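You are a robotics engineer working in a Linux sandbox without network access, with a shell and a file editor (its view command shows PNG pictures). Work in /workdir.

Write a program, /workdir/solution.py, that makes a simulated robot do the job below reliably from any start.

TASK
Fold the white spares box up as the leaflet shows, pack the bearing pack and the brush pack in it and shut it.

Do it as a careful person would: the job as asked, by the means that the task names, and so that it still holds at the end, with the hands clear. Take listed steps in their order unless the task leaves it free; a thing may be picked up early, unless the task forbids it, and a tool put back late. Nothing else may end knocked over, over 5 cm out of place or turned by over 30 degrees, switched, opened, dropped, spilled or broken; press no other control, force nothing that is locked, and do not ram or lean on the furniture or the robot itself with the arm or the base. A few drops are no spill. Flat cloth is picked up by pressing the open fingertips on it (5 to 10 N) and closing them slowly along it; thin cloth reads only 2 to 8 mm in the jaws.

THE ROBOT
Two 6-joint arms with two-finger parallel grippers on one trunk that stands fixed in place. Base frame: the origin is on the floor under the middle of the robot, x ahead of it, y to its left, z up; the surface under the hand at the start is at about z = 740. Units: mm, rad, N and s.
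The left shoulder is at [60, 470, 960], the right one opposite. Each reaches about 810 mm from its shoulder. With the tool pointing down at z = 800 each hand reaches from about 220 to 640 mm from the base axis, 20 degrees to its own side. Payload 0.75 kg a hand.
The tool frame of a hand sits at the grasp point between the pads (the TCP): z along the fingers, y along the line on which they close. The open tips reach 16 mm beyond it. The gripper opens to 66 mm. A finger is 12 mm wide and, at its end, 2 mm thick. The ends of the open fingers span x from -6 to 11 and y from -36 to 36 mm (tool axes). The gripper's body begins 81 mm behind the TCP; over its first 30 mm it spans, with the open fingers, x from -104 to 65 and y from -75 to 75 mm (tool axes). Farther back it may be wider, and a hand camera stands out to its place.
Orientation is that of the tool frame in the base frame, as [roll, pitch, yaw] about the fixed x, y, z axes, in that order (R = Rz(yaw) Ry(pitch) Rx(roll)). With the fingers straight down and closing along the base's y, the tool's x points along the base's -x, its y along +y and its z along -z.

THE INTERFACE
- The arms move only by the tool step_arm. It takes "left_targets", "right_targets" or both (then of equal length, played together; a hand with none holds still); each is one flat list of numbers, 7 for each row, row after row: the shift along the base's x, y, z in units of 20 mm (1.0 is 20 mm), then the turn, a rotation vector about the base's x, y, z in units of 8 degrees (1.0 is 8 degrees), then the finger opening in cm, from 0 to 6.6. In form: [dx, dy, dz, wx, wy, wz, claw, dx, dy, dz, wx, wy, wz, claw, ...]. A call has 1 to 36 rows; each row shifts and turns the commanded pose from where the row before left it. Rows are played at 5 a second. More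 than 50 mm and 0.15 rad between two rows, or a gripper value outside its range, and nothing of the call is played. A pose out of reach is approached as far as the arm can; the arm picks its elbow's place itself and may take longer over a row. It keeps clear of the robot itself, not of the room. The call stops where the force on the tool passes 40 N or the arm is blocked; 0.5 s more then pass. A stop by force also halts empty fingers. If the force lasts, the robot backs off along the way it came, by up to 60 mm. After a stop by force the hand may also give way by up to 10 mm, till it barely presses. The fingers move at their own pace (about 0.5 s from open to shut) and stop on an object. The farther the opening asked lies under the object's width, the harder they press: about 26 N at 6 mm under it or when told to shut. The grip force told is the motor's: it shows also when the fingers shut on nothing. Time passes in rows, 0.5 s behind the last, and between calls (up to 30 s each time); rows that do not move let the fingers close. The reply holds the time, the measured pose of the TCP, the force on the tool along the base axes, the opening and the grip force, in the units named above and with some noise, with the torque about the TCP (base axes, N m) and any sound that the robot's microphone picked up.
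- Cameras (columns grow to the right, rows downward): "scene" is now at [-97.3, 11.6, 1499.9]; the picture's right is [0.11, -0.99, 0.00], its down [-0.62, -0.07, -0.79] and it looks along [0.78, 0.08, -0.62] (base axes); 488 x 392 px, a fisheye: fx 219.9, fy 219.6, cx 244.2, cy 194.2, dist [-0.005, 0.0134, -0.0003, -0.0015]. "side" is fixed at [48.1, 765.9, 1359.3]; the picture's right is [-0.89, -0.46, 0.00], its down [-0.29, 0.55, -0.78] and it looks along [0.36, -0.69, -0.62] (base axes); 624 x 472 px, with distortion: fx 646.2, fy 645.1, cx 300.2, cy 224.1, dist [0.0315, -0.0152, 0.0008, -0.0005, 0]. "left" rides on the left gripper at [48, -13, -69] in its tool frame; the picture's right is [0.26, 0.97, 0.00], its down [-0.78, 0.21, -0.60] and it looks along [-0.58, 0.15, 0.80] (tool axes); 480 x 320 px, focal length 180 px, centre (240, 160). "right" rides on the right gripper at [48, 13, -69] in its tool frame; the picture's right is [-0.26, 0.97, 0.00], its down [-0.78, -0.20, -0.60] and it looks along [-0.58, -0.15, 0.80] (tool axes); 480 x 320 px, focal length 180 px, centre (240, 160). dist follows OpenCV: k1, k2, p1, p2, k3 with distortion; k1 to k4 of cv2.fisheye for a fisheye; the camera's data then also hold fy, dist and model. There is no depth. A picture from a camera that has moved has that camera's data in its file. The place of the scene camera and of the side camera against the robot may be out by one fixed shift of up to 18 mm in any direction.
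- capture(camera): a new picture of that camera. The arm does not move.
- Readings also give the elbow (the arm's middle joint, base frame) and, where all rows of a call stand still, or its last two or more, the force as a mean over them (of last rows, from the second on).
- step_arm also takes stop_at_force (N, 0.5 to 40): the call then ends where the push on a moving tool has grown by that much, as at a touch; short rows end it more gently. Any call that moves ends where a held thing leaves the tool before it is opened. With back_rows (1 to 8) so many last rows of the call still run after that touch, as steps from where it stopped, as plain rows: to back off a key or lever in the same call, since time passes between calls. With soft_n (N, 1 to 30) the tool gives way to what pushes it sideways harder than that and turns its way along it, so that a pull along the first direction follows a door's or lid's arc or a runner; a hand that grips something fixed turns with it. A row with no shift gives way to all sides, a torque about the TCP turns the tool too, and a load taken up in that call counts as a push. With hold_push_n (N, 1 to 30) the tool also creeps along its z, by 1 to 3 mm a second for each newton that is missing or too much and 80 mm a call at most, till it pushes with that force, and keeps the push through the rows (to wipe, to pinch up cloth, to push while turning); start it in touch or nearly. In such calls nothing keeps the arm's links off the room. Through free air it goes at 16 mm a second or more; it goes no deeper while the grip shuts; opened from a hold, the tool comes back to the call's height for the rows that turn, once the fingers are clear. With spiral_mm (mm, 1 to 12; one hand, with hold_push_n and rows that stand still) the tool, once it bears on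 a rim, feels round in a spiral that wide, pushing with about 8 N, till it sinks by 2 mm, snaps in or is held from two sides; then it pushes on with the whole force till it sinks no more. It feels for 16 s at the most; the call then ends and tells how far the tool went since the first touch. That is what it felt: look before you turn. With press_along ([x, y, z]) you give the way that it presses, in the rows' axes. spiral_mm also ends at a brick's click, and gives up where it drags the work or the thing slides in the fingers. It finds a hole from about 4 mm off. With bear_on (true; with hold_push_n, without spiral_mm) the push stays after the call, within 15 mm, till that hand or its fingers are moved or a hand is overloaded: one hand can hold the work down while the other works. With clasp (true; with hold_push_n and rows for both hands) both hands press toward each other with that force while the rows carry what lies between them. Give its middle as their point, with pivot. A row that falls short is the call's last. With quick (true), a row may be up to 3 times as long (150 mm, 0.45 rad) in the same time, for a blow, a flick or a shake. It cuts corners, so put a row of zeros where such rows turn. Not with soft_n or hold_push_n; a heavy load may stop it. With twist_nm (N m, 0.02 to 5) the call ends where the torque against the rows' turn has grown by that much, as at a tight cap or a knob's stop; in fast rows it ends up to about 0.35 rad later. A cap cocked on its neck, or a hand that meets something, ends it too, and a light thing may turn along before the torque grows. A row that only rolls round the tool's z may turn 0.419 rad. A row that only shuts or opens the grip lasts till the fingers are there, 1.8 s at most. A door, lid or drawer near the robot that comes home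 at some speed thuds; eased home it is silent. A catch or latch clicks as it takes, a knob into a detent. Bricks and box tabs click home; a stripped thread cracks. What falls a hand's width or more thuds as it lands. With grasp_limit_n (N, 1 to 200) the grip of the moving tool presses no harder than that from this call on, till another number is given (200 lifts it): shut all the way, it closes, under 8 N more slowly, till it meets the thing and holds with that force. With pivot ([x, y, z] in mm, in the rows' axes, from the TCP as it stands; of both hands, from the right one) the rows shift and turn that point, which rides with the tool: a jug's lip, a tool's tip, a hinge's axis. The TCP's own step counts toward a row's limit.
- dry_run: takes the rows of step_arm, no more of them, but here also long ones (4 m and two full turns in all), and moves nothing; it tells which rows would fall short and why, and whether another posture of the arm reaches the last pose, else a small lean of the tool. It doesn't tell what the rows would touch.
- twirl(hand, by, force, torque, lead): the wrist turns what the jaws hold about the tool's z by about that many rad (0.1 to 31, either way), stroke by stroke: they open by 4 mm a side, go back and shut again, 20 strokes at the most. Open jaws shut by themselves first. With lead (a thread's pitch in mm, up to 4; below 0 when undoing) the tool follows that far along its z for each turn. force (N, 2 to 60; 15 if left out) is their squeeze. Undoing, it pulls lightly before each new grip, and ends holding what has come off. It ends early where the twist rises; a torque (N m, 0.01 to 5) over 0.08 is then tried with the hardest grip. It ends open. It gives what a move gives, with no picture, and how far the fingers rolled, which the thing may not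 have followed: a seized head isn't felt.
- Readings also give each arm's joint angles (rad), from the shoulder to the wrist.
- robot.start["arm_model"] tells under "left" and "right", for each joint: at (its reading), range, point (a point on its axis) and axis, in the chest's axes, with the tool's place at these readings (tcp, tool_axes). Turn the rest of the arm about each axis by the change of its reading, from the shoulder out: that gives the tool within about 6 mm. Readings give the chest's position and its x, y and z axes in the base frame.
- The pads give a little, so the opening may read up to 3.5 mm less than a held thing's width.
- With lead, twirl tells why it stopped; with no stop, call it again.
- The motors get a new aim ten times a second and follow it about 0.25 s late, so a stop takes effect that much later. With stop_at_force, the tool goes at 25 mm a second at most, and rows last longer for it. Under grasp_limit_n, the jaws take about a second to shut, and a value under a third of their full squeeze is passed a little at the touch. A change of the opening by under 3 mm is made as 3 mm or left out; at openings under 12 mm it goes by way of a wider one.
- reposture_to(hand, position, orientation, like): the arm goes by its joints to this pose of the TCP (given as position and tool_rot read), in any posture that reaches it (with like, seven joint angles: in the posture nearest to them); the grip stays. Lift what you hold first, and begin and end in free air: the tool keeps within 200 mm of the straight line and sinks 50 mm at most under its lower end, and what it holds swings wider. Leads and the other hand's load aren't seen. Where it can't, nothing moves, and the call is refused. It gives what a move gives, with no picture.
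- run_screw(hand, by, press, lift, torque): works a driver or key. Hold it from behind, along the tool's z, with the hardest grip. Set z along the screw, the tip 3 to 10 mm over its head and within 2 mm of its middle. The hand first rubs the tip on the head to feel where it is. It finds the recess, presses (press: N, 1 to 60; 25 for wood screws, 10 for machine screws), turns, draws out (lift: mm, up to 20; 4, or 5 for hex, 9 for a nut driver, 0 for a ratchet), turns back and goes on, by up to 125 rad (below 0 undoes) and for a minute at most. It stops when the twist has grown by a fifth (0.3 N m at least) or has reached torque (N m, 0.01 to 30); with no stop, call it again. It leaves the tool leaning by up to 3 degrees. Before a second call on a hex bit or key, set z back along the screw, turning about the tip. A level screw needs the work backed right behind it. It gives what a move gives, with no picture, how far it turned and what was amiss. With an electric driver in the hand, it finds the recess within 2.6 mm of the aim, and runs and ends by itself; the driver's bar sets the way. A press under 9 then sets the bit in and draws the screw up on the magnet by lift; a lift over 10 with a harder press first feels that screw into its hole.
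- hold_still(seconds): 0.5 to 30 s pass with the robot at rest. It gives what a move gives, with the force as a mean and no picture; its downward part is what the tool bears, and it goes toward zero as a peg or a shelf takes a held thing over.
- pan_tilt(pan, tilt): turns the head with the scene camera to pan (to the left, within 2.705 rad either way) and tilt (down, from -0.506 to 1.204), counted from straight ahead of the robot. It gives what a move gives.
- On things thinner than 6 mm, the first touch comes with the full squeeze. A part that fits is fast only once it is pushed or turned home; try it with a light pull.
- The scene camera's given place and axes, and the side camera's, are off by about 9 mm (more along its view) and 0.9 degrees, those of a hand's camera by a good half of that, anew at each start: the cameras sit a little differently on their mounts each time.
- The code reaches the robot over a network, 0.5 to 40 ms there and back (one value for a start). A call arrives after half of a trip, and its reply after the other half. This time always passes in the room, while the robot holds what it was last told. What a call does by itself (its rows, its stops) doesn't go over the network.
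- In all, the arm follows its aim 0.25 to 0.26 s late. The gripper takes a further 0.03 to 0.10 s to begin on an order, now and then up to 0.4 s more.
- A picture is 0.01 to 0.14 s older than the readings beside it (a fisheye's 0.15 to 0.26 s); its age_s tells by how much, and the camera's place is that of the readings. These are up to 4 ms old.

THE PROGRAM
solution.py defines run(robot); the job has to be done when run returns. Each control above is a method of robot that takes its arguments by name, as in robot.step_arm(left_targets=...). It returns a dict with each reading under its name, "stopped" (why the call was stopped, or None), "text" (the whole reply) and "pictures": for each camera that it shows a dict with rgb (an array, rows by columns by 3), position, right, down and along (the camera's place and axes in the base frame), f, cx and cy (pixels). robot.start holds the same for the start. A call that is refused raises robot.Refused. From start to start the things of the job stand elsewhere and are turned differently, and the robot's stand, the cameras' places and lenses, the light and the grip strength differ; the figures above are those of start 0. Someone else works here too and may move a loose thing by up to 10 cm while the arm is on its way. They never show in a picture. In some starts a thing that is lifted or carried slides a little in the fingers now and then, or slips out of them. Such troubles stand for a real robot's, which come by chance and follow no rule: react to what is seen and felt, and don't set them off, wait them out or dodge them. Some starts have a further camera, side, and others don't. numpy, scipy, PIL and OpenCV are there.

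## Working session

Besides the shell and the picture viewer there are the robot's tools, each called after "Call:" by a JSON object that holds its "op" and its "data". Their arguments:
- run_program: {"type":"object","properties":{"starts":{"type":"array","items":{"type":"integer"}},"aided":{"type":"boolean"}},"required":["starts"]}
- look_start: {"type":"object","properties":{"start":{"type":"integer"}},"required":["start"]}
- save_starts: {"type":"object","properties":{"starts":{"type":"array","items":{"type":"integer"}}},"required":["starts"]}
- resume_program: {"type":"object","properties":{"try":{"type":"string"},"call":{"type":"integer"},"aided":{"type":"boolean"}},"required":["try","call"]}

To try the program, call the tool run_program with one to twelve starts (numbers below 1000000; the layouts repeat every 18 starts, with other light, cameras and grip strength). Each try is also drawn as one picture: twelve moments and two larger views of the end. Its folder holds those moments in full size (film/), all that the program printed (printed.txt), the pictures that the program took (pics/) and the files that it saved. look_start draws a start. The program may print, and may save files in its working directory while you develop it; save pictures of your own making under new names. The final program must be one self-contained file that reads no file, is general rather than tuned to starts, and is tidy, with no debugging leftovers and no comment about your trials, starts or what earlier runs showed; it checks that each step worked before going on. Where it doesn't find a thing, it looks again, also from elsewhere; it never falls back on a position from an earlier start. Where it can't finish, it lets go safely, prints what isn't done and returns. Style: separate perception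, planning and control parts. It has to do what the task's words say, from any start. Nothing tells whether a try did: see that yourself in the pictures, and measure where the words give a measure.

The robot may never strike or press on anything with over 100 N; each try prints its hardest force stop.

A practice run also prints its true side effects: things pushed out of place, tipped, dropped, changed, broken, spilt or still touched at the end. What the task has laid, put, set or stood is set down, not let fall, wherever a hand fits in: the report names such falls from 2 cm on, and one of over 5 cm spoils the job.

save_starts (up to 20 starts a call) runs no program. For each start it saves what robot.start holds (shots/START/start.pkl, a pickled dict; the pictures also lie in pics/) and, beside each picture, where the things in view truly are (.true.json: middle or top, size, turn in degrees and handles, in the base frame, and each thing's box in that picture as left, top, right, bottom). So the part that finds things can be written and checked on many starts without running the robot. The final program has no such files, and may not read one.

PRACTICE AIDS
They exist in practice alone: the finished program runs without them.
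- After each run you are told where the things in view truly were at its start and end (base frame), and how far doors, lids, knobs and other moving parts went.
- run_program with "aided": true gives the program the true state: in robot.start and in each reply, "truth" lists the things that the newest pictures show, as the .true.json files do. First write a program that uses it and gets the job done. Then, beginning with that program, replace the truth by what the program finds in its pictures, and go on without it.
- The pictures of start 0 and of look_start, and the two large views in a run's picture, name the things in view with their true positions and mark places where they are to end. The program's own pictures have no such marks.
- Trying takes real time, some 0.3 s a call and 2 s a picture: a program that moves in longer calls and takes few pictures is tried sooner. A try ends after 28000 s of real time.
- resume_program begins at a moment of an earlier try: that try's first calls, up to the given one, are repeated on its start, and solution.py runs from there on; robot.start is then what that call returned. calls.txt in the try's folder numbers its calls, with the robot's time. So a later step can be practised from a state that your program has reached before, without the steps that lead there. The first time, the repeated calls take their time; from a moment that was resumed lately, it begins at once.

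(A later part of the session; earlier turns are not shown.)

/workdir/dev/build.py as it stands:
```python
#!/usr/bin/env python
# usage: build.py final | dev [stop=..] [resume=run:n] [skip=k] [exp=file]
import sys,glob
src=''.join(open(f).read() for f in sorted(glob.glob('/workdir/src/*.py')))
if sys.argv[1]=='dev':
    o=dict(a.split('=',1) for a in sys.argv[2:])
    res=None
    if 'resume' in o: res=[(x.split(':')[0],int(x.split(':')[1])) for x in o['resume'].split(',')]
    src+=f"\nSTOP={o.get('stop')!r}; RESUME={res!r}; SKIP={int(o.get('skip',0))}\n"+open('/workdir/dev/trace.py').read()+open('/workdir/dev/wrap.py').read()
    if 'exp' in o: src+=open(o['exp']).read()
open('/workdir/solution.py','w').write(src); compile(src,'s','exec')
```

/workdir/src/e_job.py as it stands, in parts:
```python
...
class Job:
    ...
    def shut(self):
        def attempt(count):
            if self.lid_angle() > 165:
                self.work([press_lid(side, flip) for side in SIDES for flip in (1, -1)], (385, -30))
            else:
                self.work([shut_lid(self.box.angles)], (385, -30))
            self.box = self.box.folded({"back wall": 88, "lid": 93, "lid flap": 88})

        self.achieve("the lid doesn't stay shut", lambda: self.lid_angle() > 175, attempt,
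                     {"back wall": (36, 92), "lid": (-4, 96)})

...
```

```bash
cd /workdir && cat src/b_perception.py; cat dev/trace.py dev/wrap.py; cat dev/lg.sh
```

```text
# ------------------------------------------------------------------------------------------------
# Perception: cameras and colours
# ------------------------------------------------------------------------------------------------

CAMERA_MOUNTS = {
    "left": make_pose(Rotation.from_matrix(np.array(
        [[0.2559, 0.9667, 0.0], [-0.7759, 0.2055, -0.5965], [-0.5767, 0.1526, 0.8026]]).T).as_matrix(),
        (47.9, -12.6, -70.2)),
    "right": make_pose(Rotation.from_matrix(np.array(
        [[-0.2559, 0.9667, 0.0], [-0.7759, -0.2055, -0.5965], [-0.5767, -0.1526, 0.8026]]).T).as_matrix(),
        (47.8, 12.7, -68.8))}
# Joint offsets, the camera's shift and turn on its mount, and a shift of the whole arm.
CALIBRATION_SPREAD = np.array([0.03] * 3 + [0.08] * 3 + [6.0] * 3 + [0.008] * 3 + [2.0] * 3)


def true_tool_pose(side, q, calibration):
    pose = tool_pose(side, q + calibration[:6])
    pose[:3, 3] += calibration[12:15]
    return pose


def true_camera_pose(side, q, calibration):
    return true_tool_pose(side, q, calibration) @ nudged(CAMERA_MOUNTS[side], calibration[6:12])


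class View:
    """A white-balanced picture with its lens and its camera's pose."""

    def __init__(self, picture, pose=None):
        axes = np.array([picture["right"], picture["down"], picture["along"]], float).T
        self.pose = make_pose(Rotation.from_matrix(axes).as_matrix(), picture["position"]) if pose is None else pose
        self.focal = np.array([picture["f"], picture.get("fy", picture["f"])])
        self.centre = np.array([picture["cx"], picture["cy"]])
        self.fisheye = picture["dist"] if picture.get("model") == "fisheye" else None
        self.image = cv2.GaussianBlur(picture["rgb"].astype(np.float32), (0, 0), 0.7)
        brightness = self.image.sum(2)
        self.image /= np.maximum(np.median(self.image[brightness >= np.percentile(brightness, 96)], 0), 1)

    def balance_on(self, box):
        """Takes the white from the brighter half of the board, where the picture shows it."""
        middles = [(corners + corners.mean(0)) / 2 for corners in box.corners()]
        colours = self.colours(self.project(np.vstack(middles)))
        colours = colours[is_board(colours)]
        if len(colours) >= 12:
            self.image /= np.median(colours[colours.sum(1) >= np.median(colours.sum(1))], 0)

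    def blank_out(self, solids):
        """Marks as unknown what is dark within these convex solids, each given by points on it."""
        hidden = np.zeros(self.image.shape[:2], np.uint8)
        for pixels in self.project(solids):
            pixels = pixels[np.isfinite(pixels[:, 0])]
            if len(pixels) > 2:
                cv2.fillConvexPoly(hidden, cv2.convexHull(np.int32(np.clip(pixels, -9000, 9000))), 1)
        hidden &= (self.image.max(2) < 0.6) & ~is_table(self.image)
        hidden = cv2.morphologyEx(hidden, cv2.MORPH_OPEN, np.ones((3, 3), np.uint8))
        self.image[cv2.dilate(hidden, np.ones((5, 5), np.uint8)) > 0] = np.nan

    def project(self, points):
        local = apply(inverse(self.pose), points)
        plane, depth = local[..., :2], local[..., 2:]
        if self.fisheye is None:
            return plane / np.where(depth > 5, depth, np.nan) * self.focal + self.centre
        radius = np.linalg.norm(plane, axis=-1, keepdims=True) + 1e-9
        angle = np.arctan2(radius, depth)
        bent = angle * np.polyval([*self.fisheye[::-1], 1], angle ** 2)
        return plane / radius * bent * self.focal + self.centre

    def colours(self, pixels):
        """The colours at these pixels; NaN outside the picture."""
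        pixels = np.nan_to_num(pixels, nan=-9.0)
        return np.stack([map_coordinates(self.image[..., k], [pixels[..., 1], pixels[..., 0]],
                                         order=1, cval=np.nan) for k in range(3)], -1)

    def top_view(self, xs, ys):
        """The picture laid onto the table's plane; rows run along x and columns along y."""
        grid = np.stack([*np.meshgrid(xs, ys, indexing="ij"), np.full((len(xs), len(ys)), TABLE_Z)], -1)
        return np.nan_to_num(self.colours(self.project(grid)))

    def onto_table(self, points):
        """The places on the table that these points hide."""
        eye = self.pose[:3, 3]
        drop = np.maximum(eye[2] - points[:, 2:], 20)
        return eye[:2] + (points[:, :2] - eye[:2]) * (eye[2] - TABLE_Z) / drop


def is_board(colours):
    red, blue = colours[..., 0], colours[..., 2]
    return (red < 1.22 * blue) & (blue < 1.25 * red) & (blue > 0.36)


def is_table(colours):
    red, green, blue = np.moveaxis(colours, -1, 0)
    return (red > 1.3 * blue) & (red > 1.08 * green) & (red > 0.2) & (blue > 0.35 * red)


def is_pack(name, colours):
    red, green, blue = np.moveaxis(colours, -1, 0)
    if name == "bearing pack":
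        return (blue > 1.35 * red) & (blue > 1.15 * green) & (blue > 0.2)
    return (green - blue > 0.63 * (red - blue)) & (blue < 0.7 * red) & (red > green) & (green > 0.25)


# ------------------------------------------------------------------------------------------------
# Perception: the box's place and folds from its edges
# ------------------------------------------------------------------------------------------------

def find_box(view, box, yaws):
    """Searches the table for a box folded like this one; gives it and its match (1 at best)."""
    cell, half = 4.0, 100
    xs, ys = np.arange(-250, 1150, cell), np.arange(-850, 950, cell)
    top = view.top_view(xs, ys)
    contrast = is_board(top).astype(np.float32) - is_table(top)
    best = (-1.0, box)
    for yaw in yaws:
        turned = Box(flat_pose(*box.pose[:2, 3], yaw, box.pose[2, 3]), box.angles)
        shapes = [view.onto_table(corners) for corners in turned.corners()]
        middle = (np.vstack(shapes).min(0) + np.vstack(shapes).max(0)) / 2
        inside = np.zeros((2 * half + 1,) * 2, np.uint8)
        for shape in shapes:
            cv2.fillConvexPoly(inside, np.int32(((shape - middle)[:, ::-1] / cell + half) * 16), 1, shift=4)
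        inner = inside - cv2.erode(inside, np.ones((13, 13), np.uint8))
        rim = cv2.dilate(inside, np.ones((9, 9), np.uint8)) - inside
        score = cv2.matchTemplate(contrast, np.float32(inner / inner.sum() - rim / rim.sum()) / 2, cv2.TM_CCORR)
        row, column = np.unravel_index(score.argmax(), score.shape)
        if score[row, column] > best[0]:
            turned.pose[:2, 3] += np.array([xs[row + half], ys[column + half]]) - middle
            best = (float(score[row, column]), turned)
    return best[1], best[0]


def first_hits(poses, eye, points):
    """Where the rays from the eye through points first meet the board (1 at the point), in the box frame."""
    first = np.full(len(points), np.inf)
    for name, panel in PANELS.items():
        to_flat = inverse(poses[name])
        origin = apply(to_flat, eye)
        rays = apply(to_flat, points) - origin
        for level in (0.0, BOARD):
            share = (level - origin[2]) / (rays[:, 2] + 1e-9)
            hit = (share > 0) & (panel.outside(origin + share[:, None] * rays) < 0)
            first = np.where(hit, np.minimum(first, share), first)
    return first


class Edges:
    """The places where a view should show a white face end, and where it does within reach pixels."""

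    def __init__(self, view, box, reach):
        poses = panel_poses(box.angles)
        eye = apply(inverse(box.pose), view.pose[:3, 3])
        parts = []
        for name in PANELS:
            rim, pose = RIMS[name], poses[name]
            upper = apply(inverse(pose), eye)[2] > BOARD / 2
            parts.append((apply(pose, rim.points + Z * BOARD * upper), rim.normals @ pose[:3, :3].T,
                          np.tile(pose[:3, 2], (len(rim.cut), 1)), rim.cut, np.full(len(rim.cut), name)))
        points, outward, face, cut, owners = map(np.concatenate, zip(*parts))
        along = np.cross(face, outward)
        away = np.cross(along, points - eye)
        away *= (np.sign((away * outward).sum(1)) / np.linalg.norm(away, axis=1))[:, None]
        distance = np.linalg.norm(points - eye, axis=1)
        pixel = distance / view.focal[0]
        hits = first_hits(poses, eye, np.vstack([points + k * pixel[:, None] * away for k in (0, -2, 2.5)]))
        at, inside, beyond = hits.reshape(3, -1)
        cut_width = cut * BOARD * ((eye - points) * outward).sum(1) / distance / pixel
        shown = (np.minimum(at, inside) > 1 - 12 / distance) & np.isfinite(inside)
        self.lined = (cut_width > 1.2) & np.isfinite(beyond)
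        keep = shown & (self.lined | np.isinf(beyond))
        self.lined, self.owners, self.points, self.away = (v[keep] for v in (self.lined, owners, points, away))
        self.poses, self.eye = poses, eye
        pixels, ahead, aside = (view.project(apply(box.pose, self.points + step))
                                for step in (0, along[keep], self.away))
        normal = (ahead - pixels)[:, ::-1] * [-1, 1]
        self.spacing = RIM_SPACING * np.linalg.norm(normal, axis=1)
        normal /= np.linalg.norm(normal, axis=1)[:, None]
        gain = ((aside - pixels) * normal).sum(1)
        self.pixels, self.normal, self.gain = pixels, normal * np.sign(gain)[:, None], np.abs(gain)
        self.search(view, reach)

    def search(self, view, reach):
        """Finds the strongest drop from white to table or cut edge along each normal."""
        offsets = np.arange(-reach - 4.5, reach + 4.6, 0.5)
        profile = view.colours(self.pixels[:, None] + offsets[:, None] * self.normal[:, None])
        white = np.nan_to_num(profile[..., 2] - 0.5 * profile[..., 0])
        board, table = is_board(profile), is_table(profile)
        fall = white[:, 7:-9] - white[:, 9:-7]
        fits = board[:, 3:-13] & (table[:, 14:-2] | table[:, 16:] | self.lined[:, None] & board[:, 16:])
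        strength = (fall * fits)[:, 1:-1]
        peak = (strength * np.exp(-0.5 * (offsets[9:-9] / reach) ** 2)).argmax(1)
        before, top, after = (fall[np.arange(len(peak)), peak + k] for k in range(3))
        between = np.clip((before - after) / (before - 2 * top + after - 1e-6), -2, 2)
        self.shift = offsets[9:-9][peak] + 0.25 * between
        self.found = strength.max(1, initial=0) > 0.025
        middle = len(offsets) // 2
        self.clear = (board | table)[:, [middle - 6, middle + 8]].all(1)

    @property
    def agreeing(self):
        return self.found & (np.abs(self.shift) < 1.5)

    @property
    def opposing(self):
        return self.clear & ~self.agreeing & ~self.lined

    def cells(self, chosen):
        """For each chosen point, the number of the small square of the picture that it lies in."""
        return np.unique(np.int32(self.pixels[chosen] // 4) @ [1, 4096], return_inverse=True)[1]

    def evidence(self):
        """The length of picture edges that the model explains, less that of its edges that are missing."""
        length = np.minimum(self.spacing, 8)
        explained = np.bincount(self.cells(self.found), (length * np.exp(-(self.shift / 2) ** 2))[self.found])
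        return np.minimum(explained, 8).sum() - length[self.clear & ~self.found].sum()

    def slopes(self, names):
        """Pixels along the normals per unit of the box's x, y, yaw, these folds and the camera's pose."""
        columns = [self.away[:, 0], self.away[:, 1], np.cross(self.points, self.away)[:, 2]]
        for name in names:
            pose, panel = self.poses[name], PANELS[name]
            moved = np.isin(self.owners, [other for other in PANELS if name in lineage(other)])
            swing = np.cross(self.points - apply(pose, panel.hinge), self.away) @ (pose[:3, :3] @ panel.axis)
            columns.append(moved * np.radians(swing))
        camera = -np.c_[self.away, np.cross(self.points - self.eye, self.away)]
        return np.c_[np.column_stack(columns), camera] * self.gain[:, None]


class Fit:
    """The box and the views' cameras, moved till the model's edges lie on those in the pictures.

    The spreads tell how far the box's place, each named fold and the cameras may be off.
    The views' poses are changed in place.
    """

    def __init__(self, views, box, place_spread, fold_spreads, camera_spread):
        self.box, self.names = box, list(fold_spreads)
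        self.shared = 3 + len(self.names)
        self.spreads = np.r_[place_spread, place_spread, place_spread / 200, list(fold_spreads.values()),
                             np.tile(camera_spread * np.array([1, 1, 1, 0.004, 0.004, 0.004]), len(views))]
        self.change = np.zeros(len(self.spreads))
        widest = max(place_spread, camera_spread, *fold_spreads.values())
        for reach in (36, 26, 18, 12, 8, 5, 3, 3):
            if reach <= max(2.5 * widest, 5):
                self.improve(views, reach)
        self.edges = [Edges(view, self.box, 3) for view in views]
        self.agreeing = sum(len(set(edges.cells(edges.agreeing))) for edges in self.edges)
        self.opposing = sum(len(set(edges.cells(edges.opposing))) for edges in self.edges)

    @property
    def good(self):
        return self.agreeing >= 30 and self.opposing < 0.4 * self.agreeing

    def improve(self, views, reach):
        slopes, shifts = [], []
        for index, view in enumerate(views):
            edges = Edges(view, self.box, reach)
            own = edges.slopes(self.names)[edges.found]
            rows = np.zeros((len(own), len(self.spreads)))
            rows[:, :self.shared] = own[:, :-6]
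            rows[:, self.shared + 6 * index:][:, :6] = own[:, -6:]
            slopes.append(rows * self.spreads)
            shifts.append(edges.shift[edges.found])
        slopes, shifts = np.vstack(slopes), np.concatenate(shifts)
        step = np.zeros(len(self.spreads))
        for scale in np.geomspace(reach / 2, max(0.6, reach / 6), 5):
            weighted = slopes.T / (1 + ((shifts - slopes @ step) / scale) ** 2) / max(1, scale) ** 2
            self.information = weighted @ slopes + np.eye(len(step))
            step = np.linalg.solve(self.information, weighted @ shifts - self.change)
        self.change += step
        step = step * self.spreads
        for view, nudge in zip(views, step[self.shared:].reshape(-1, 6)):
            view.pose = self.box.pose @ nudged(inverse(self.box.pose) @ view.pose, nudge)
        self.box = Box(self.box.pose @ flat_pose(*step[:3], 0), self.box.angles)
        for name, more in zip(self.names, step[3:]):
            self.box.angles[name] += more

    def doubt(self, name):
        """The standard error of a fitted fold, in degrees."""
        index = 3 + self.names.index(name)
        return np.sqrt(np.linalg.inv(self.information)[index, index]) * self.spreads[index]

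    def seen_from(self, view, camera, spot):
        """The box's level pose if the view was taken from this camera pose, true near a spot on the table."""
        tilted = camera @ inverse(view.pose) @ self.box.pose
        local = apply(inverse(self.box.pose), spot)
        pose = flat_pose(0, 0, yaw_of(tilted), self.box.pose[2, 3])
        pose[:2, 3] = (apply(tilted, local) - apply(pose, local))[:2]
        return pose

    def camera_information(self):
        """What the last view alone tells about its camera's pose."""
        return (self.information[-6:, -6:] - 0.99 * np.eye(6)) / np.outer(self.spreads[-6:], self.spreads[-6:])


def best_folds(views, box, ranges):
    """The angles within these ranges at which the box explains the views best, and their lead over others."""
    grid = np.array(list(itertools.product(*(np.arange(low, high + 1, 2.0 + len(ranges))
                                             for low, high in ranges.values()))))
    scores = np.array([sum(Edges(view, box.folded(dict(zip(ranges, angles))), 3).evidence() for view in views)
                       for angles in grid])
    scores -= np.minimum(np.abs(grid - [box.angles[name] for name in ranges]).max(1) / 4, 6)
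    best = grid[scores.argmax()]
    return dict(zip(ranges, best)), scores.max() - scores[np.abs(grid - best).max(1) > 10].max()


def calibrate(sightings, box, calibrations):
    """Fits both arms' calibrations and the box's pose to (side, joints, camera pose, information)."""
    count = len(CALIBRATION_SPREAD)
    wobble = np.diag(np.array([0.5] * 3 + [0.003] * 3) ** 2)
    weights = [np.linalg.cholesky(np.linalg.inv(0.5 * np.linalg.inv(information) + wobble)).T
               for *_, information in sightings]

    def unpack(values):
        arms = {side: values[4 + k * count:4 + (k + 1) * count] * CALIBRATION_SPREAD
                for k, side in enumerate(SIDES)}
        return flat_pose(values[0], values[1], values[2] / 200, values[3]), arms

    def misses(values):
        pose, arms = unpack(values)
        to_box = inverse(pose)
        seen = [weight @ step_between(camera, to_box @ true_camera_pose(side, q, arms[side]))
                for (side, q, camera, _), weight in zip(sightings, weights)]
        return np.concatenate([*seen, values[4:], (values[:2] - box[:2, 3]) / 15, [(values[3] - TABLE_Z) / 2]])

    start = np.concatenate([[box[0, 3], box[1, 3], yaw_of(box) * 200, box[2, 3]],
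                            *(calibrations[side] / CALIBRATION_SPREAD for side in SIDES)])
    fit = least_squares(misses, start, loss="soft_l1", f_scale=2.0, max_nfev=12, x_scale="jac")
    return *unpack(fit.x), np.linalg.norm(fit.fun[:6 * len(sightings)].reshape(-1, 6), axis=1)


# ------------------------------------------------------------------------------------------------
# Perception: the packs and the table
# ------------------------------------------------------------------------------------------------

def shape_moments(polygon):
    """The middle, the direction of the long axis and the area of a polygon's convex hull."""
    moments = cv2.moments(cv2.convexHull(np.float32(polygon)))
    area = max(moments["m00"], 1e-6)
    axis = np.arctan2(2 * moments["mu11"], moments["mu20"] - moments["mu02"]) / 2
    return np.array([moments["m10"], moments["m01"]]) / area, axis, area


def find_pack(view, name, low, high, cell, level=TABLE_Z):
    """The pose of a pack that lies at level between two corners of the table; None if it isn't seen."""
    xs, ys = np.arange(low[0], high[0], cell), np.arange(low[1], high[1], cell)
    mask = np.uint8(is_pack(name, view.top_view(xs, ys)))
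    mask = cv2.morphologyEx(mask, cv2.MORPH_CLOSE, np.ones((int(12 / cell) | 1,) * 2, np.uint8))
    mask = cv2.morphologyEx(mask, cv2.MORPH_OPEN, np.ones((int(6 / cell) | 1,) * 2, np.uint8))
    best = (0.45, None)
    for contour in cv2.findContours(mask, cv2.RETR_EXTERNAL, cv2.CHAIN_APPROX_SIMPLE)[0]:
        middle, axis, area = shape_moments(contour[:, 0, ::-1] * cell + [xs[0], ys[0]])
        place, yaw = middle, axis
        for _ in range(3):
            corners = apply(flat_pose(*place, yaw, level), cuboid_corners(PACK_SIZES[name]))
            drawn_middle, drawn_axis, drawn_area = shape_moments(view.onto_table(corners))
            place, yaw = place + 0.9 * (middle - drawn_middle), yaw + wrap(2 * (axis - drawn_axis)) / 2
        likeness = min(area / drawn_area, drawn_area / area)
        if likeness > best[0]:
            best = (likeness, flat_pose(*place, wrap(2 * yaw) / 2, level))
    return best[1]


class Table:
    """The free part of the table: x from its front edge to what stands at the back, y from its right edge."""

    def __init__(self, view, blank):
        cell = 4.0
        xs, ys = np.arange(180, 900, cell), np.arange(-700, 400, cell)
        top = view.top_view(xs, ys)
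        bare = is_table(top)
        front = bare[:, (ys > -400) & (ys < 300)].mean(1)
        self.near = xs[np.argmax(np.minimum(front[:-3], front[3:]) > 0.2)] + 12
        right = bare[(xs > self.near + 20) & (xs < self.near + 250)].mean(0)
        self.right = ys[np.argmax(np.minimum(right[:-5], right[5:]) > 0.4)]
        other = np.uint8(~bare & (top.min(2) > 0.5))
        for corners in blank.corners():
            outline = np.int32((corners[:, 1::-1] - [ys[0], xs[0]]) / cell)
            cv2.fillConvexPoly(other, outline, 0)
            cv2.polylines(other, [outline], True, 0, 7)
        other = cv2.morphologyEx(other, cv2.MORPH_OPEN, np.ones((5, 5), np.uint8))
        rows, columns = np.nonzero(other[:, ys > -300] & (xs > self.near + 250)[:, None])
        self.ys, self.far = ys[ys > -300], np.full((ys > -300).sum(), xs[-1])
        np.minimum.at(self.far, columns, xs[rows])

    def room_behind(self, points):
        """How far these points lie in front of what stands at the back of the table."""
        return (np.interp(points[:, 1], self.ys, self.far) - points[:, 0]).min()
TRACE_REPORT=['look','confirm','calibrate_arms','locate_pack','find_blank','sight_blank','is_packed']
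TRACE_SAVE=['clear_packs','fold','fold_ear','fold_front','fold_back_wall','pack','shut']
TRACE_PLAIN=['lift','work','shift_box','let_go','carry_pack','hover_over_pack']


# ================= DEV WRAPPER =================
import pickle, time, traceback, glob, os
np.set_printoptions(suppress=True,precision=1,linewidth=220)
SHORT={'left side':'L','right side':'R','left front ear':'LF','right front ear':'RF','left back ear':'LB','right back ear':'RB','front wall':'F','wall top':'T','inner wall':'I','back wall':'B','lid':'D','left lid wing':'LW','right lid wing':'RW','lid flap':'K'}
class Stop(Exception): pass
class Proxy:
    def __init__(s,robot):
        s._r=robot; s.start=robot.start; s.Refused=robot.Refused; s.n=0; s.pics=[]; s.th={}; s.tag=''; s.f=open('log.txt','w'); s.last=robot.start; s.upd(robot.start); s.job=None; s.t0=time.time(); s.rec=[]
    def upd(s,r):
        for t in r.get('truth') or []: s.th[t['name'].replace('white spares box ','')]=dict(t,n=s.n)
    def log(s,*a): print(f"#{s.n} t{s.last.get('clock',0):.0f} r{time.time()-s.t0:.0f}",*a,file=s.f,flush=True)
    def angles(s): return ' '.join(f"{SHORT.get(n,n)}={t['now']:.0f}" for n,t in s.th.items() if 'now' in t and abs(t['now'])>0.5)
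    def truebox(s):
        th=s.th; P={'left side':(-81.5,0),'right side':(81.5,0),'front wall':(0,-81.5),'back wall':(0,81.5),'white spares box':(0,0)}
        ks=[k for k in P if k in th]
        if not ks: return None
        n=max(th[k]['n'] for k in ks); ks=[k for k in ks if th[k]['n']==n]
        if len(ks)<2:
            b=th['white spares box']; return flat_pose(b['centre'][0],b['centre'][1],np.radians(b['yaw']),740)
        A=np.array([P[k] for k in ks]); B=np.array([th[k].get('pivot',th[k]['centre'])[:2] for k in ks])
        a=A-A.mean(0); b=B-B.mean(0); yaw=np.arctan2((a[:,0]*b[:,1]-a[:,1]*b[:,0]).sum(),(a*b).sum())
        return flat_pose(*(B.mean(0)-turn(Z*yaw)[:2,:2]@A.mean(0)),yaw,740)
    def __getattr__(s,name):
        if name.startswith('__'): raise AttributeError(name)
        def call(**k):
            r=getattr(s._r,name)(**k); s.n+=1; s.upd(r)
            if name=='capture':
                j=s.job; c=k['camera']
                s.pics.append(dict(tag=s.tag,cam=c,n=s.n,pic=r['pictures'][c],truth=copy.deepcopy(s.th),box=copy.deepcopy(j.box),scene_pose=j.scene_pose,
                    arms={h:copy.deepcopy(j.hands[h]) for h in SIDES}))
            elif name!='dry_run':
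                s.last=r; s.rec.append((s.n,name,k,{a:b for a,b in r.items() if a not in('pictures','truth')}))
                extra=[l for l in r['text'].split('\n') if not l.startswith(('clock','left_','right_','chest','head','left joints','right joints','stops so far'))]
                if extra: s.log('   !!',*extra)
            return r
        return call
def pstr(P): return '-' if P is None else f"({P[0,3]:.1f},{P[1,3]:.1f},{P[2,3]:.1f},{np.degrees(yaw_of(P)):.1f})"
def plain(o):
    if isinstance(o,(Box,Arm,Table)): return {'__c':type(o).__name__,**{k:plain(v) for k,v in vars(o).items()}}
    if isinstance(o,dict): return {k:plain(v) for k,v in o.items()}
    if isinstance(o,list): return [plain(v) for v in o]
    return o
def unplain(o):
    if isinstance(o,dict):
        d={k:unplain(v) for k,v in o.items()}
        if '__c' in d:
            c=globals()[d.pop('__c')]; x=c.__new__(c); vars(x).update(d); return x
        return d
    if isinstance(o,list): return [unplain(v) for v in o]
    return o
class DevJob(Job):
    depth=0
    def __init__(s,robot):
        r=Proxy(robot); super().__init__(r); r.job=s; s.log=r.log
        move=s.hands.move
        def logged(free=True,options=None,**paths):
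            ok=move(free,options,**paths)
            Ti=inverse(s.box.pose) if s.box else np.eye(4); o=''
            for h in paths:
                a=s.hands[h]; tip=apply(Ti,tip_of(a.pose))
                o+=f" {h[0]} tip{tip} lag{tip-apply(Ti,tip_of(a.target))} F{(Ti[:3,:3]@a.force).round()} w{a.width:.1f}"
            s.log('    ','free' if free else 'TOUCH',o,'|',r.angles() if not free else '', '' if ok else 'STOPPED')
            return ok
        s.hands.move=logged
    def report(s,tag):
        r=s.robot; tb=r.truebox(); d=''
        if tb is not None and s.box is not None: d=str((step_between(tb,s.box.pose)*[1,1,1,57,57,57])[[0,1,2,5]])
        s.log('  >>',tag,pstr(s.box.pose) if s.box else '','err',d,' '.join(f"{SHORT[n]}={a:.0f}/{r.th.get(n,{}).get('now',np.nan):.0f}" for n,a in (s.box.angles.items() if s.box else ()) if n in SHORT and (abs(a)>0.5 or abs(r.th.get(n,{}).get('now',0))>2)))
    def save(s,name):
        s.hands.wait(0.5)
        d={k:v for k,v in vars(s).items() if k not in('robot','hands','planner','log')}
        pickle.dump(plain(dict(job=d,arms=s.hands.arms,table=s.planner.table,n=s.robot.n,th=s.robot.th)),open(f"ck_{s.robot.n}.pkl",'wb')); s.log('CHECKPOINT',name,'call',s.robot.n)
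    def load(s,run,n):
        d=unplain(pickle.load(open(f'/workdir/runs/{run}/ck_{n}.pkl','rb')))
        vars(s).update(d['job']); s.hands.arms=d['arms']; s.planner.table=d['table']; s.robot.n=d['n']; s.robot.th=d['th']
    def finish(s):
        pickle.dump(plain(s.robot.pics),open('pics.pkl','wb')); pickle.dump(s.robot.rec,open('rec.pkl','wb'))
def traced(name,report=False,save=False):
    f=getattr(Job,name,None)
    if f is None: return
    def g(s,*a,**k):
        tag=name+' '+' '.join(str(x) for x in a if isinstance(x,(str,int,float)))
        s.robot.tag=tag
        if save:
            if STOP and tag.startswith(STOP): s.save(tag); raise Stop()
            s.save(tag)
        elif not report: s.log('--',tag)
        t=time.process_time()
        try: out=f(s,*a,**k)
        except Failure as e: s.log('  FAIL in',tag,':',e); raise
        if report: s.report(tag+(' cpu%.1f'%(time.process_time()-t))+(' -> '+pstr(out) if isinstance(out,np.ndarray) and out.shape==(4,4) else ''))
        return out
    setattr(DevJob,name,g)
for _n in TRACE_REPORT: traced(_n,report=True)
for _n in TRACE_SAVE: traced(_n,save=True)
for _n in TRACE_PLAIN: traced(_n)
_Fit=Fit.__init__
def _fit(s,*a,**k):
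    _Fit(s,*a,**k)
    if JOB: JOB[0].log('      fit',s.agreeing,s.opposing)
JOB=[]
Fit.__init__=_fit
_run=run
def run(robot):
    job=DevJob(robot); JOB[:]=[job]
    if RESUME:
        clock=lambda r,n:next(x[3]['clock'] for x in pickle.load(open(f'/workdir/runs/{r}/rec.pkl','rb')) if x[0]==n)
        job.load(*min(RESUME,key=lambda c:abs(clock(*c)-robot.start['clock'])))
    try:
        if 'experiment' in globals(): experiment(job)
        else: job.do_all(SKIP)
    except Stop: job.log('STOP')
    except Exception: job.log(traceback.format_exc()[-1500:]); print('EXC')
    job.report('end')
    job.finish()
#!/bin/bash
# lg.sh run [from-call] [to-call] [v]
d=$(ls -d /workdir/runs/$1 | head -1)
awk -v a=${2:-0} -v b=${3:-99999} '{n=substr($1,2)+0; if (substr($1,1,1)!="#" || (n>=a && n<=b)) print}' $d/log.txt | sed -E 's/ r[0-9]+ +/ /; s/ +/ /g; s/\[ /[/g; s/\.\]/]/g; s/\. / /g' | if [ -z "$4" ]; then grep -v -e ' free ' -e ' TOUCH ' -e sight_blank -e '-- work' -e locate_pack; else cat; fi | cut -c1-230
```

```bash
cd /workdir && sed -i 's/lambda: self.lid_angle() > 175/lambda: self.lid_angle() > 169/; s/if self.lid_angle() > 165:/if self.lid_angle() > 160:/' src/e_job.py && python dev/build.py dev
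```

```text
(no output)
```

Call:
{"op": "run_program", "data": {"starts": [19,24,33,35,18,25,26,27,29,32,34], "aided": true}}

```text
start 19: the program ran to its end; ended at 1641 s after 770 calls; force stops 0; side effects: none; picture: runs/049_start19/film.png
truly, at the start (base frame, mm): white spares box middle [449.0, 91.0, 741.0], turned 5.0 degrees; bearing pack middle [483.0, -184.0, 748.0], turned 4.0 degrees; white spares box inside top [449.0, 93.0, 743.0], turned 5.0 degrees; brush pack middle [596.0, -152.0, 748.0], turned -7.0 degrees; white spares box inner wall middle [462.0, -79.0, 741.0], turned to -0.0 degrees (shut 90.0, open 0.0); white spares box left back ear middle [332.0, 190.0, 741.0], turned to 0.0 degrees (shut 90.0, open 0.0); white spares box left side middle [340.0, 83.0, 741.0], turned to -0.0 degrees (shut 90.0, open 0.0); white spares box left front ear middle [349.0, -25.0, 741.0], turned to -0.0 degrees (shut 90.0, open 0.0); white spares box wall top middle [460.0, -48.0, 741.0], turned to -0.0 degrees (shut 90.0, open 0.0); white spares box front wall middle [457.0, -18.0, 741.0], turned to -0.0 degrees (shut 90.0, open 0.0); white spares box back wall middle [440.0, 200.0, 741.0], turned to -0.0 degrees (shut 90.0, open 0.0); white spares box left lid wing middle [334.0, 299.0, 741.0], turned to 0.0 degrees (shut 90.0, open 0.0); white spares box lid middle [432.0, 304.0, 741.0], turned to 0.0 degrees (shut 90.0, open 0.0); white spares box right front ear middle [566.0, -7.0, 741.0], turned to -0.0 degrees (shut 90.0, open 0.0); white spares box right back ear middle [549.0, 207.0, 741.0], turned to 0.0 degrees (shut 90.0, open 0.0); white spares box right side middle [558.0, 100.0, 741.0], turned to -0.0 degrees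 (shut 90.0, open 0.0)
truly, at the end (base frame, mm): white spares box middle [411.0, -30.0, 741.0], turned -1.0 degrees; bearing pack middle [415.0, -57.0, 751.0], turned 5.0 degrees; white spares box inside top [411.0, -28.0, 743.0], turned -1.0 degrees; brush pack middle [407.0, 3.0, 751.0], turned 0.0 degrees; white spares box wall top middle [410.0, -109.0, 797.0], turned to 85.5 degrees (shut 90.0, open 0.0); white spares box left front ear middle [358.0, -108.0, 769.0], turned to 89.6 degrees (shut 90.0, open 0.0); white spares box front wall middle [410.0, -112.0, 769.0], turned to 89.5 degrees (shut 90.0, open 0.0); white spares box inner wall middle [410.0, -105.0, 770.0], turned to 93.7 degrees (shut 90.0, open 0.0); white spares box lid flap middle [410.0, -100.0, 768.0], turned to 85.5 degrees (shut 90.0, open 0.0); white spares box right front ear middle [462.0, -109.0, 769.0], turned to 89.6 degrees (shut 90.0, open 0.0); white spares box left back ear middle [360.0, 49.0, 769.0], turned to 89.5 degrees (shut 90.0, open 0.0); white spares box back wall middle [412.0, 53.0, 769.0], turned to 87.9 degrees (shut 90.0, open 0.0); white spares box left side middle [330.0, -29.0, 769.0], turned to 90.4 degrees (shut 90.0, open 0.0); white spares box left lid wing middle [339.0, -25.0, 773.0], turned to 103.1 degrees (shut 90.0, open 0.0); white spares box lid middle [411.0, -23.0, 794.0], turned to 94.3 degrees (shut 90.0, open 0.0)
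truly, parts that move: white spares box inner wall turns from 90 (shut) to 0 (open) degrees: -0 at the start, -0.1 to 130.7 on the way, 93.7 at the end; white spares box left back ear turns from 90 (shut) to 0 (open) degrees: 0 at the start, -20.9 to 150.1 on the way, 89.5 at the end; white spares box left side turns from 90 (shut) to 0 (open) degrees: -0 at the start, -0 to 143.8 on the way, 90.4 at the end; white spares box left front ear turns from 90 (shut) to 0 (open) degrees: -0 at the start, -20.9 to 149.8 on the way, 89.6 at the end; white spares box wall top turns from 90 (shut) to 0 (open) degrees: -0 at the start, -0.1 to 87.4 on the way, 85.5 at the end; white spares box front wall turns from 90 (shut) to 0 (open) degrees: -0 at the start, -0.1 to 90.5 on the way, 89.5 at the end; white spares box back wall turns from 90 (shut) to 0 (open) degrees: -0 at the start, -1.2 to 90.5 on the way, 87.9 at the end; white spares box left lid wing turns from 90 (shut) to 0 (open) degrees: 0 at the start, 0 to 172 on the way, 103.1 at the end

start 24: the program ran to its end; ended at 1251 s after 619 calls; force stops 0; side effects: none; picture: runs/049_start24/film.png
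truly, at the start (base frame, mm): white spares box middle [321.0, 182.0, 741.0], turned 12.0 degrees; bearing pack middle [273.0, -161.0, 748.0], turned 5.0 degrees; white spares box inside top [321.0, 183.0, 743.0], turned 12.0 degrees; brush pack middle [328.0, -88.0, 748.0], turned 12.0 degrees; white spares box front wall middle [344.0, 75.0, 741.0], turned to -0.0 degrees (shut 90.0, open 0.0); white spares box inner wall middle [357.0, 15.0, 741.0], turned to -0.0 degrees (shut 90.0, open 0.0); white spares box left side middle [214.0, 158.0, 741.0], turned to -0.0 degrees (shut 90.0, open 0.0); white spares box wall top middle [351.0, 45.0, 741.0], turned to -0.0 degrees (shut 90.0, open 0.0); white spares box right side middle [428.0, 205.0, 741.0], turned to -0.0 degrees (shut 90.0, open 0.0); white spares box left front ear middle [237.0, 53.0, 741.0], turned to -0.0 degrees (shut 90.0, open 0.0); white spares box back wall middle [298.0, 288.0, 741.0], turned to -0.0 degrees (shut 90.0, open 0.0); white spares box right front ear middle [450.0, 99.0, 741.0], turned to -0.0 degrees (shut 90.0, open 0.0); white spares box left back ear middle [192.0, 264.0, 741.0], turned to 0.0 degrees (shut 90.0, open 0.0); white spares box right back ear middle [405.0, 310.0, 741.0], turned to 0.0 degrees (shut 90.0, open 0.0); white spares box lid middle [276.0, 390.0, 741.0], turned to -0.0 degrees (shut 90.0, open 0.0); white spares box left lid wing middle [179.0, 372.0, 741.0], turned to 0.0 degrees (shut 90.0, open 0.0)
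truly, at the end (base frame, mm): white spares box middle [383.0, -30.0, 741.0], turned 0.0 degrees; bearing pack middle [383.0, -47.0, 751.0], turned 0.0 degrees; white spares box inside top [383.0, -28.0, 743.0], turned 0.0 degrees; brush pack middle [379.0, 7.0, 751.0], turned 0.0 degrees; white spares box wall top middle [383.0, -109.0, 797.0], turned to 87.1 degrees (shut 90.0, open 0.0); white spares box left front ear middle [331.0, -109.0, 769.0], turned to 89.6 degrees (shut 90.0, open 0.0); white spares box front wall middle [383.0, -112.0, 769.0], turned to 89.5 degrees (shut 90.0, open 0.0); white spares box inner wall middle [383.0, -105.0, 770.0], turned to 92.1 degrees (shut 90.0, open 0.0); white spares box lid flap middle [383.0, -100.0, 768.0], turned to 85.7 degrees (shut 90.0, open 0.0); white spares box right front ear middle [435.0, -108.0, 769.0], turned to 89.6 degrees (shut 90.0, open 0.0); white spares box left back ear middle [330.0, 48.0, 769.0], turned to 89.5 degrees (shut 90.0, open 0.0); white spares box back wall middle [382.0, 53.0, 769.0], turned to 87.8 degrees (shut 90.0, open 0.0); white spares box left side middle [301.0, -30.0, 769.0], turned to 89.6 degrees (shut 90.0, open 0.0); white spares box left lid wing middle [306.0, -26.0, 772.0], turned to 90.1 degrees (shut 90.0, open 0.0); white spares box lid middle [383.0, -23.0, 794.0], turned to 94.2 degrees (shut 90.0, open 0.0); white spares box right back ear middle [434.0, 49.0, 769.0], turned to 89.6 degrees (shut 90.0, open 0.0)
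truly, parts that move: white spares box front wall turns from 90 (shut) to 0 (open) degrees: -0 at the start, -0.2 to 90.5 on the way, 89.5 at the end; white spares box inner wall turns from 90 (shut) to 0 (open) degrees: -0 at the start, -0 to 123.6 on the way, 92.1 at the end; white spares box left side turns from 90 (shut) to 0 (open) degrees: -0 at the start, -0 to 142.3 on the way, 89.6 at the end; white spares box wall top turns from 90 (shut) to 0 (open) degrees: -0 at the start, -0.1 to 89.2 on the way, 87.1 at the end; white spares box right side turns from 90 (shut) to 0 (open) degrees: -0 at the start, -0 to 137 on the way, 89.6 at the end; white spares box left front ear turns from 90 (shut) to 0 (open) degrees: -0 at the start, -16.9 to 149.6 on the way, 89.6 at the end; white spares box back wall turns from 90 (shut) to 0 (open) degrees: -0 at the start, -1.7 to 90.5 on the way, 87.8 at the end; white spares box right front ear turns from 90 (shut) to 0 (open) degrees: -0 at the start, -4.9 to 150.2 on the way, 89.6 at the end

start 33: the program ran to its end; ended at 1335 s after 646 calls; force stops 0; side effects: none; picture: runs/049_start33/film.png
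truly, at the start (base frame, mm): white spares box middle [443.0, 40.0, 741.0], turned -16.0 degrees; bearing pack middle [360.0, -247.0, 748.0], turned -7.0 degrees; white spares box inside top [443.0, 42.0, 743.0], turned -16.0 degrees; brush pack middle [476.0, -201.0, 748.0], turned 30.0 degrees; white spares box left side middle [338.0, 71.0, 741.0], turned to -0.0 degrees (shut 90.0, open 0.0); white spares box left back ear middle [368.0, 174.0, 741.0], turned to 0.0 degrees (shut 90.0, open 0.0); white spares box inner wall middle [395.0, -124.0, 741.0], turned to -0.0 degrees (shut 90.0, open 0.0); white spares box back wall middle [473.0, 145.0, 741.0], turned to -0.0 degrees (shut 90.0, open 0.0); white spares box wall top middle [404.0, -94.0, 741.0], turned to -0.0 degrees (shut 90.0, open 0.0); white spares box left front ear middle [308.0, -33.0, 741.0], turned to -0.0 degrees (shut 90.0, open 0.0); white spares box right front ear middle [518.0, -93.0, 741.0], turned to -0.0 degrees (shut 90.0, open 0.0); white spares box left lid wing middle [409.0, 276.0, 741.0], turned to 0.0 degrees (shut 90.0, open 0.0); white spares box front wall middle [412.0, -65.0, 741.0], turned to -0.0 degrees (shut 90.0, open 0.0); white spares box lid middle [502.0, 245.0, 741.0], turned to 0.0 degrees (shut 90.0, open 0.0); white spares box right side middle [548.0, 10.0, 741.0], turned to -0.0 degrees (shut 90.0, open 0.0); white spares box right back ear middle [577.0, 113.0, 741.0], turned to 0.0 degrees (shut 90.0, open 0.0)
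truly, at the end (base frame, mm): white spares box middle [388.0, -27.0, 741.0], turned 0.0 degrees; bearing pack middle [387.0, -46.0, 751.0], turned 1.0 degrees; white spares box inside top [388.0, -25.0, 743.0], turned 0.0 degrees; brush pack middle [386.0, 10.0, 751.0], turned 1.0 degrees; white spares box wall top middle [388.0, -105.0, 797.0], turned to 88.3 degrees (shut 90.0, open 0.0); white spares box left front ear middle [336.0, -105.0, 769.0], turned to 89.6 degrees (shut 90.0, open 0.0); white spares box front wall middle [388.0, -108.0, 769.0], turned to 89.5 degrees (shut 90.0, open 0.0); white spares box inner wall middle [388.0, -101.0, 770.0], turned to 91.0 degrees (shut 90.0, open 0.0); white spares box lid flap middle [388.0, -97.0, 769.0], turned to 85.9 degrees (shut 90.0, open 0.0); white spares box right front ear middle [441.0, -105.0, 769.0], turned to 89.6 degrees (shut 90.0, open 0.0); white spares box left back ear middle [336.0, 52.0, 769.0], turned to 89.6 degrees (shut 90.0, open 0.0); white spares box back wall middle [389.0, 56.0, 769.0], turned to 87.8 degrees (shut 90.0, open 0.0); white spares box left side middle [307.0, -27.0, 769.0], turned to 89.6 degrees (shut 90.0, open 0.0); white spares box left lid wing middle [312.0, -22.0, 773.0], turned to 92.0 degrees (shut 90.0, open 0.0); white spares box lid middle [388.0, -20.0, 794.0], turned to 94.0 degrees (shut 90.0, open 0.0); white spares box right back ear middle [441.0, 52.0, 769.0], turned to 89.7 degrees (shut 90.0, open 0.0)
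truly, parts that move: white spares box left side turns from 90 (shut) to 0 (open) degrees: -0 at the start, -0 to 143.5 on the way, 89.6 at the end; white spares box left back ear turns from 90 (shut) to 0 (open) degrees: 0 at the start, -20 to 151.4 on the way, 89.6 at the end; white spares box inner wall turns from 90 (shut) to 0 (open) degrees: -0 at the start, -0.1 to 124.6 on the way, 91 at the end; white spares box back wall turns from 90 (shut) to 0 (open) degrees: -0 at the start, -1.6 to 90.5 on the way, 87.8 at the end; white spares box wall top turns from 90 (shut) to 0 (open) degrees: -0 at the start, -0.1 to 90.2 on the way, 88.3 at the end; white spares box left front ear turns from 90 (shut) to 0 (open) degrees: -0 at the start, -20 to 149.3 on the way, 89.6 at the end; white spares box right front ear turns from 90 (shut) to 0 (open) degrees: -0 at the start, -14.8 to 149.2 on the way, 89.6 at the end; white spares box left lid wing turns from 90 (shut) to 0 (open) degrees: 0 at the start, 0 to 155.2 on the way, 92 at the end

start 35: the program ran to its end; ended at 1284 s after 634 calls; force stops 0; side effects: none; picture: runs/049_start35/film.png
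truly, at the start (base frame, mm): white spares box middle [420.0, 94.0, 741.0], turned -4.0 degrees; bearing pack middle [381.0, -154.0, 748.0], turned -23.0 degrees; white spares box inside top [420.0, 96.0, 743.0], turned -4.0 degrees; brush pack middle [567.0, -208.0, 748.0], turned -25.0 degrees; white spares box inner wall middle [409.0, -76.0, 741.0], turned to -0.0 degrees (shut 90.0, open 0.0); white spares box wall top middle [411.0, -46.0, 741.0], turned to -0.0 degrees (shut 90.0, open 0.0); white spares box front wall middle [413.0, -15.0, 741.0], turned to -0.0 degrees (shut 90.0, open 0.0); white spares box left front ear middle [305.0, -6.0, 741.0], turned to -0.0 degrees (shut 90.0, open 0.0); white spares box left side middle [311.0, 101.0, 741.0], turned to -0.0 degrees (shut 90.0, open 0.0); white spares box left back ear middle [318.0, 208.0, 741.0], turned to 0.0 degrees (shut 90.0, open 0.0); white spares box right front ear middle [522.0, -20.0, 741.0], turned to -0.0 degrees (shut 90.0, open 0.0); white spares box back wall middle [427.0, 203.0, 741.0], turned to -0.0 degrees (shut 90.0, open 0.0); white spares box left lid wing middle [335.0, 316.0, 741.0], turned to 0.0 degrees (shut 90.0, open 0.0); white spares box lid middle [433.0, 307.0, 741.0], turned to 0.0 degrees (shut 90.0, open 0.0); white spares box right side middle [529.0, 88.0, 741.0], turned to -0.0 degrees (shut 90.0, open 0.0); white spares box right back ear middle [535.0, 195.0, 741.0], turned to 0.0 degrees (shut 90.0, open 0.0)
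truly, at the end (base frame, mm): white spares box middle [382.0, -30.0, 741.0], turned 0.0 degrees; bearing pack middle [381.0, -47.0, 751.0], turned 0.0 degrees; white spares box inside top [382.0, -28.0, 743.0], turned 0.0 degrees; brush pack middle [380.0, 9.0, 751.0], turned 0.0 degrees; white spares box wall top middle [383.0, -109.0, 797.0], turned to 86.0 degrees (shut 90.0, open 0.0); white spares box left front ear middle [330.0, -109.0, 769.0], turned to 89.6 degrees (shut 90.0, open 0.0); white spares box front wall middle [383.0, -112.0, 769.0], turned to 89.5 degrees (shut 90.0, open 0.0); white spares box inner wall middle [383.0, -105.0, 770.0], turned to 93.2 degrees (shut 90.0, open 0.0); white spares box lid flap middle [383.0, -100.0, 770.0], turned to 86.2 degrees (shut 90.0, open 0.0); white spares box right front ear middle [435.0, -108.0, 769.0], turned to 89.6 degrees (shut 90.0, open 0.0); white spares box left back ear middle [330.0, 48.0, 769.0], turned to 90.1 degrees (shut 90.0, open 0.0); white spares box back wall middle [382.0, 53.0, 769.0], turned to 87.8 degrees (shut 90.0, open 0.0); white spares box left side middle [301.0, -30.0, 769.0], turned to 89.7 degrees (shut 90.0, open 0.0); white spares box left lid wing middle [307.0, -26.0, 773.0], turned to 93.6 degrees (shut 90.0, open 0.0); white spares box lid middle [382.0, -23.0, 795.0], turned to 93.6 degrees (shut 90.0, open 0.0); white spares box right back ear middle [434.0, 49.0, 769.0], turned to 89.6 degrees (shut 90.0, open 0.0)
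truly, parts that move: white spares box inner wall turns from 90 (shut) to 0 (open) degrees: -0 at the start, -0 to 126.2 on the way, 93.2 at the end; white spares box wall top turns from 90 (shut) to 0 (open) degrees: -0 at the start, -0 to 88 on the way, 86 at the end; white spares box front wall turns from 90 (shut) to 0 (open) degrees: -0 at the start, -0.2 to 90.5 on the way, 89.5 at the end; white spares box left front ear turns from 90 (shut) to 0 (open) degrees: -0 at the start, -21.2 to 149.3 on the way, 89.6 at the end; white spares box left side turns from 90 (shut) to 0 (open) degrees: -0 at the start, -0 to 144.1 on the way, 89.7 at the end; white spares box left back ear turns from 90 (shut) to 0 (open) degrees: 0 at the start, -21.2 to 153.4 on the way, 90.1 at the end; white spares box right front ear turns from 90 (shut) to 0 (open) degrees: -0 at the start, -12.8 to 149.5 on the way, 89.6 at the end; white spares box back wall turns from 90 (shut) to 0 (open) degrees: -0 at the start, -1.9 to 90.5 on the way, 87.8 at the end

start 18: the program ran to its end; ended at 679 s after 363 calls; force stops 0; side effects: none; picture: runs/049_start18/film.png
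truly, at the start (base frame, mm): white spares box middle [426.0, 119.0, 741.0], turned -10.0 degrees; bearing pack middle [370.0, -135.0, 748.0], turned -9.0 degrees; white spares box inside top [427.0, 121.0, 743.0], turned -10.0 degrees; brush pack middle [488.0, -161.0, 748.0], turned -16.0 degrees; white spares box left side middle [319.0, 138.0, 741.0], turned to -0.0 degrees (shut 90.0, open 0.0); white spares box left back ear middle [338.0, 244.0, 741.0], turned to 0.0 degrees (shut 90.0, open 0.0); white spares box back wall middle [445.0, 227.0, 741.0], turned to -0.0 degrees (shut 90.0, open 0.0); white spares box inner wall middle [396.0, -49.0, 741.0], turned to -0.0 degrees (shut 90.0, open 0.0); white spares box left front ear middle [300.0, 32.0, 741.0], turned to -0.0 degrees (shut 90.0, open 0.0); white spares box left lid wing middle [367.0, 349.0, 741.0], turned to 0.0 degrees (shut 90.0, open 0.0); white spares box front wall middle [407.0, 11.0, 741.0], turned to -0.0 degrees (shut 90.0, open 0.0); white spares box lid middle [463.0, 329.0, 741.0], turned to 0.0 degrees (shut 90.0, open 0.0); white spares box right side middle [534.0, 100.0, 741.0], turned to -0.0 degrees (shut 90.0, open 0.0); white spares box right back ear middle [552.0, 206.0, 741.0], turned to 0.0 degrees (shut 90.0, open 0.0); white spares box wall top middle [402.0, -19.0, 741.0], turned to -0.0 degrees (shut 90.0, open 0.0); white spares box right lid wing middle [561.0, 315.0, 741.0], turned to 0.0 degrees (shut 90.0, open 0.0)
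truly, at the end (base frame, mm): white spares box middle [397.0, 12.0, 741.0], turned 1.0 degrees; bearing pack middle [326.0, -371.0, 748.0], turned 0.0 degrees; white spares box inside top [397.0, 14.0, 743.0], turned 1.0 degrees; brush pack middle [468.0, -370.0, 748.0], turned 0.0 degrees; white spares box right front ear middle [451.0, -65.0, 769.0], turned to 89.6 degrees (shut 90.0, open 0.0); white spares box wall top middle [399.0, -66.0, 797.0], turned to 87.1 degrees (shut 90.0, open 0.0); white spares box inner wall middle [398.0, -62.0, 770.0], turned to 92.2 degrees (shut 90.0, open 0.0); white spares box front wall middle [399.0, -70.0, 769.0], turned to 89.5 degrees (shut 90.0, open 0.0); white spares box right side middle [479.0, 14.0, 769.0], turned to 89.1 degrees (shut 90.0, open 0.0); white spares box left front ear middle [346.0, -67.0, 769.0], turned to 89.6 degrees (shut 90.0, open 0.0); white spares box left side middle [315.0, 10.0, 769.0], turned to 89.1 degrees (shut 90.0, open 0.0); white spares box right back ear middle [448.0, 91.0, 769.0], turned to 90.9 degrees (shut 90.0, open 0.0); white spares box left back ear middle [343.0, 90.0, 769.0], turned to 89.3 degrees (shut 90.0, open 0.0); white spares box back wall middle [395.0, 121.0, 741.0], turned to 0.0 degrees (shut 90.0, open 0.0); white spares box lid middle [392.0, 225.0, 741.0], turned to -0.0 degrees (shut 90.0, open 0.0); white spares box right lid wing middle [490.0, 231.0, 742.0], turned to 0.2 degrees (shut 90.0, open 0.0)
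truly, parts that move: white spares box left side turns from 90 (shut) to 0 (open) degrees: -0 at the start, -0 to 143.2 on the way, 89.1 at the end; white spares box left back ear turns from 90 (shut) to 0 (open) degrees: 0 at the start, -18.6 to 151.3 on the way, 89.3 at the end; white spares box back wall turns from 90 (shut) to 0 (open) degrees: -0 at the start, -2.2 to 1.5 on the way, 0 at the end; white spares box inner wall turns from 90 (shut) to 0 (open) degrees: -0 at the start, -0 to 125.7 on the way, 92.2 at the end; white spares box left front ear turns from 90 (shut) to 0 (open) degrees: -0 at the start, -18.6 to 149.7 on the way, 89.6 at the end; white spares box left lid wing turns from 90 (shut) to 0 (open) degrees: 0 at the start, 0 to 0.6 on the way, 0.5 at the end; white spares box front wall turns from 90 (shut) to 0 (open) degrees: -0 at the start, -0.2 to 90.5 on the way, 89.5 at the end; white spares box lid turns from 90 (shut) to 0 (open) degrees: 0 at the start, -1 to 0.3 on the way, -0 at the end
Not done: folding the box, packing the bearing pack, packing the brush pack, shutting the box (a move was stopped).
EXC

start 25: the program ran to its end; ended at 659 s after 354 calls; force stops 0; side effects: none; picture: runs/049_start25/film.png
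truly, at the start (base frame, mm): white spares box middle [476.0, 82.0, 741.0], turned 12.0 degrees; bearing pack middle [326.0, -228.0, 748.0], turned 3.0 degrees; white spares box inside top [475.0, 83.0, 743.0], turned 12.0 degrees; brush pack middle [459.0, -205.0, 748.0], turned 6.0 degrees; white spares box left front ear middle [392.0, -46.0, 741.0], turned to -0.0 degrees (shut 90.0, open 0.0); white spares box left back ear middle [346.0, 164.0, 741.0], turned to 0.0 degrees (shut 90.0, open 0.0); white spares box left side middle [369.0, 59.0, 741.0], turned to -0.0 degrees (shut 90.0, open 0.0); white spares box back wall middle [453.0, 189.0, 741.0], turned to -0.0 degrees (shut 90.0, open 0.0); white spares box inner wall middle [512.0, -85.0, 741.0], turned to -0.0 degrees (shut 90.0, open 0.0); white spares box left lid wing middle [334.0, 273.0, 741.0], turned to 0.0 degrees (shut 90.0, open 0.0); white spares box wall top middle [506.0, -55.0, 741.0], turned to -0.0 degrees (shut 90.0, open 0.0); white spares box front wall middle [499.0, -25.0, 741.0], turned to -0.0 degrees (shut 90.0, open 0.0); white spares box lid middle [430.0, 290.0, 741.0], turned to 0.0 degrees (shut 90.0, open 0.0); white spares box right back ear middle [559.0, 210.0, 741.0], turned to 0.0 degrees (shut 90.0, open 0.0); white spares box right side middle [582.0, 105.0, 741.0], turned to -0.0 degrees (shut 90.0, open 0.0); white spares box lid flap middle [409.0, 387.0, 741.0], turned to 0.0 degrees (shut 90.0, open 0.0)
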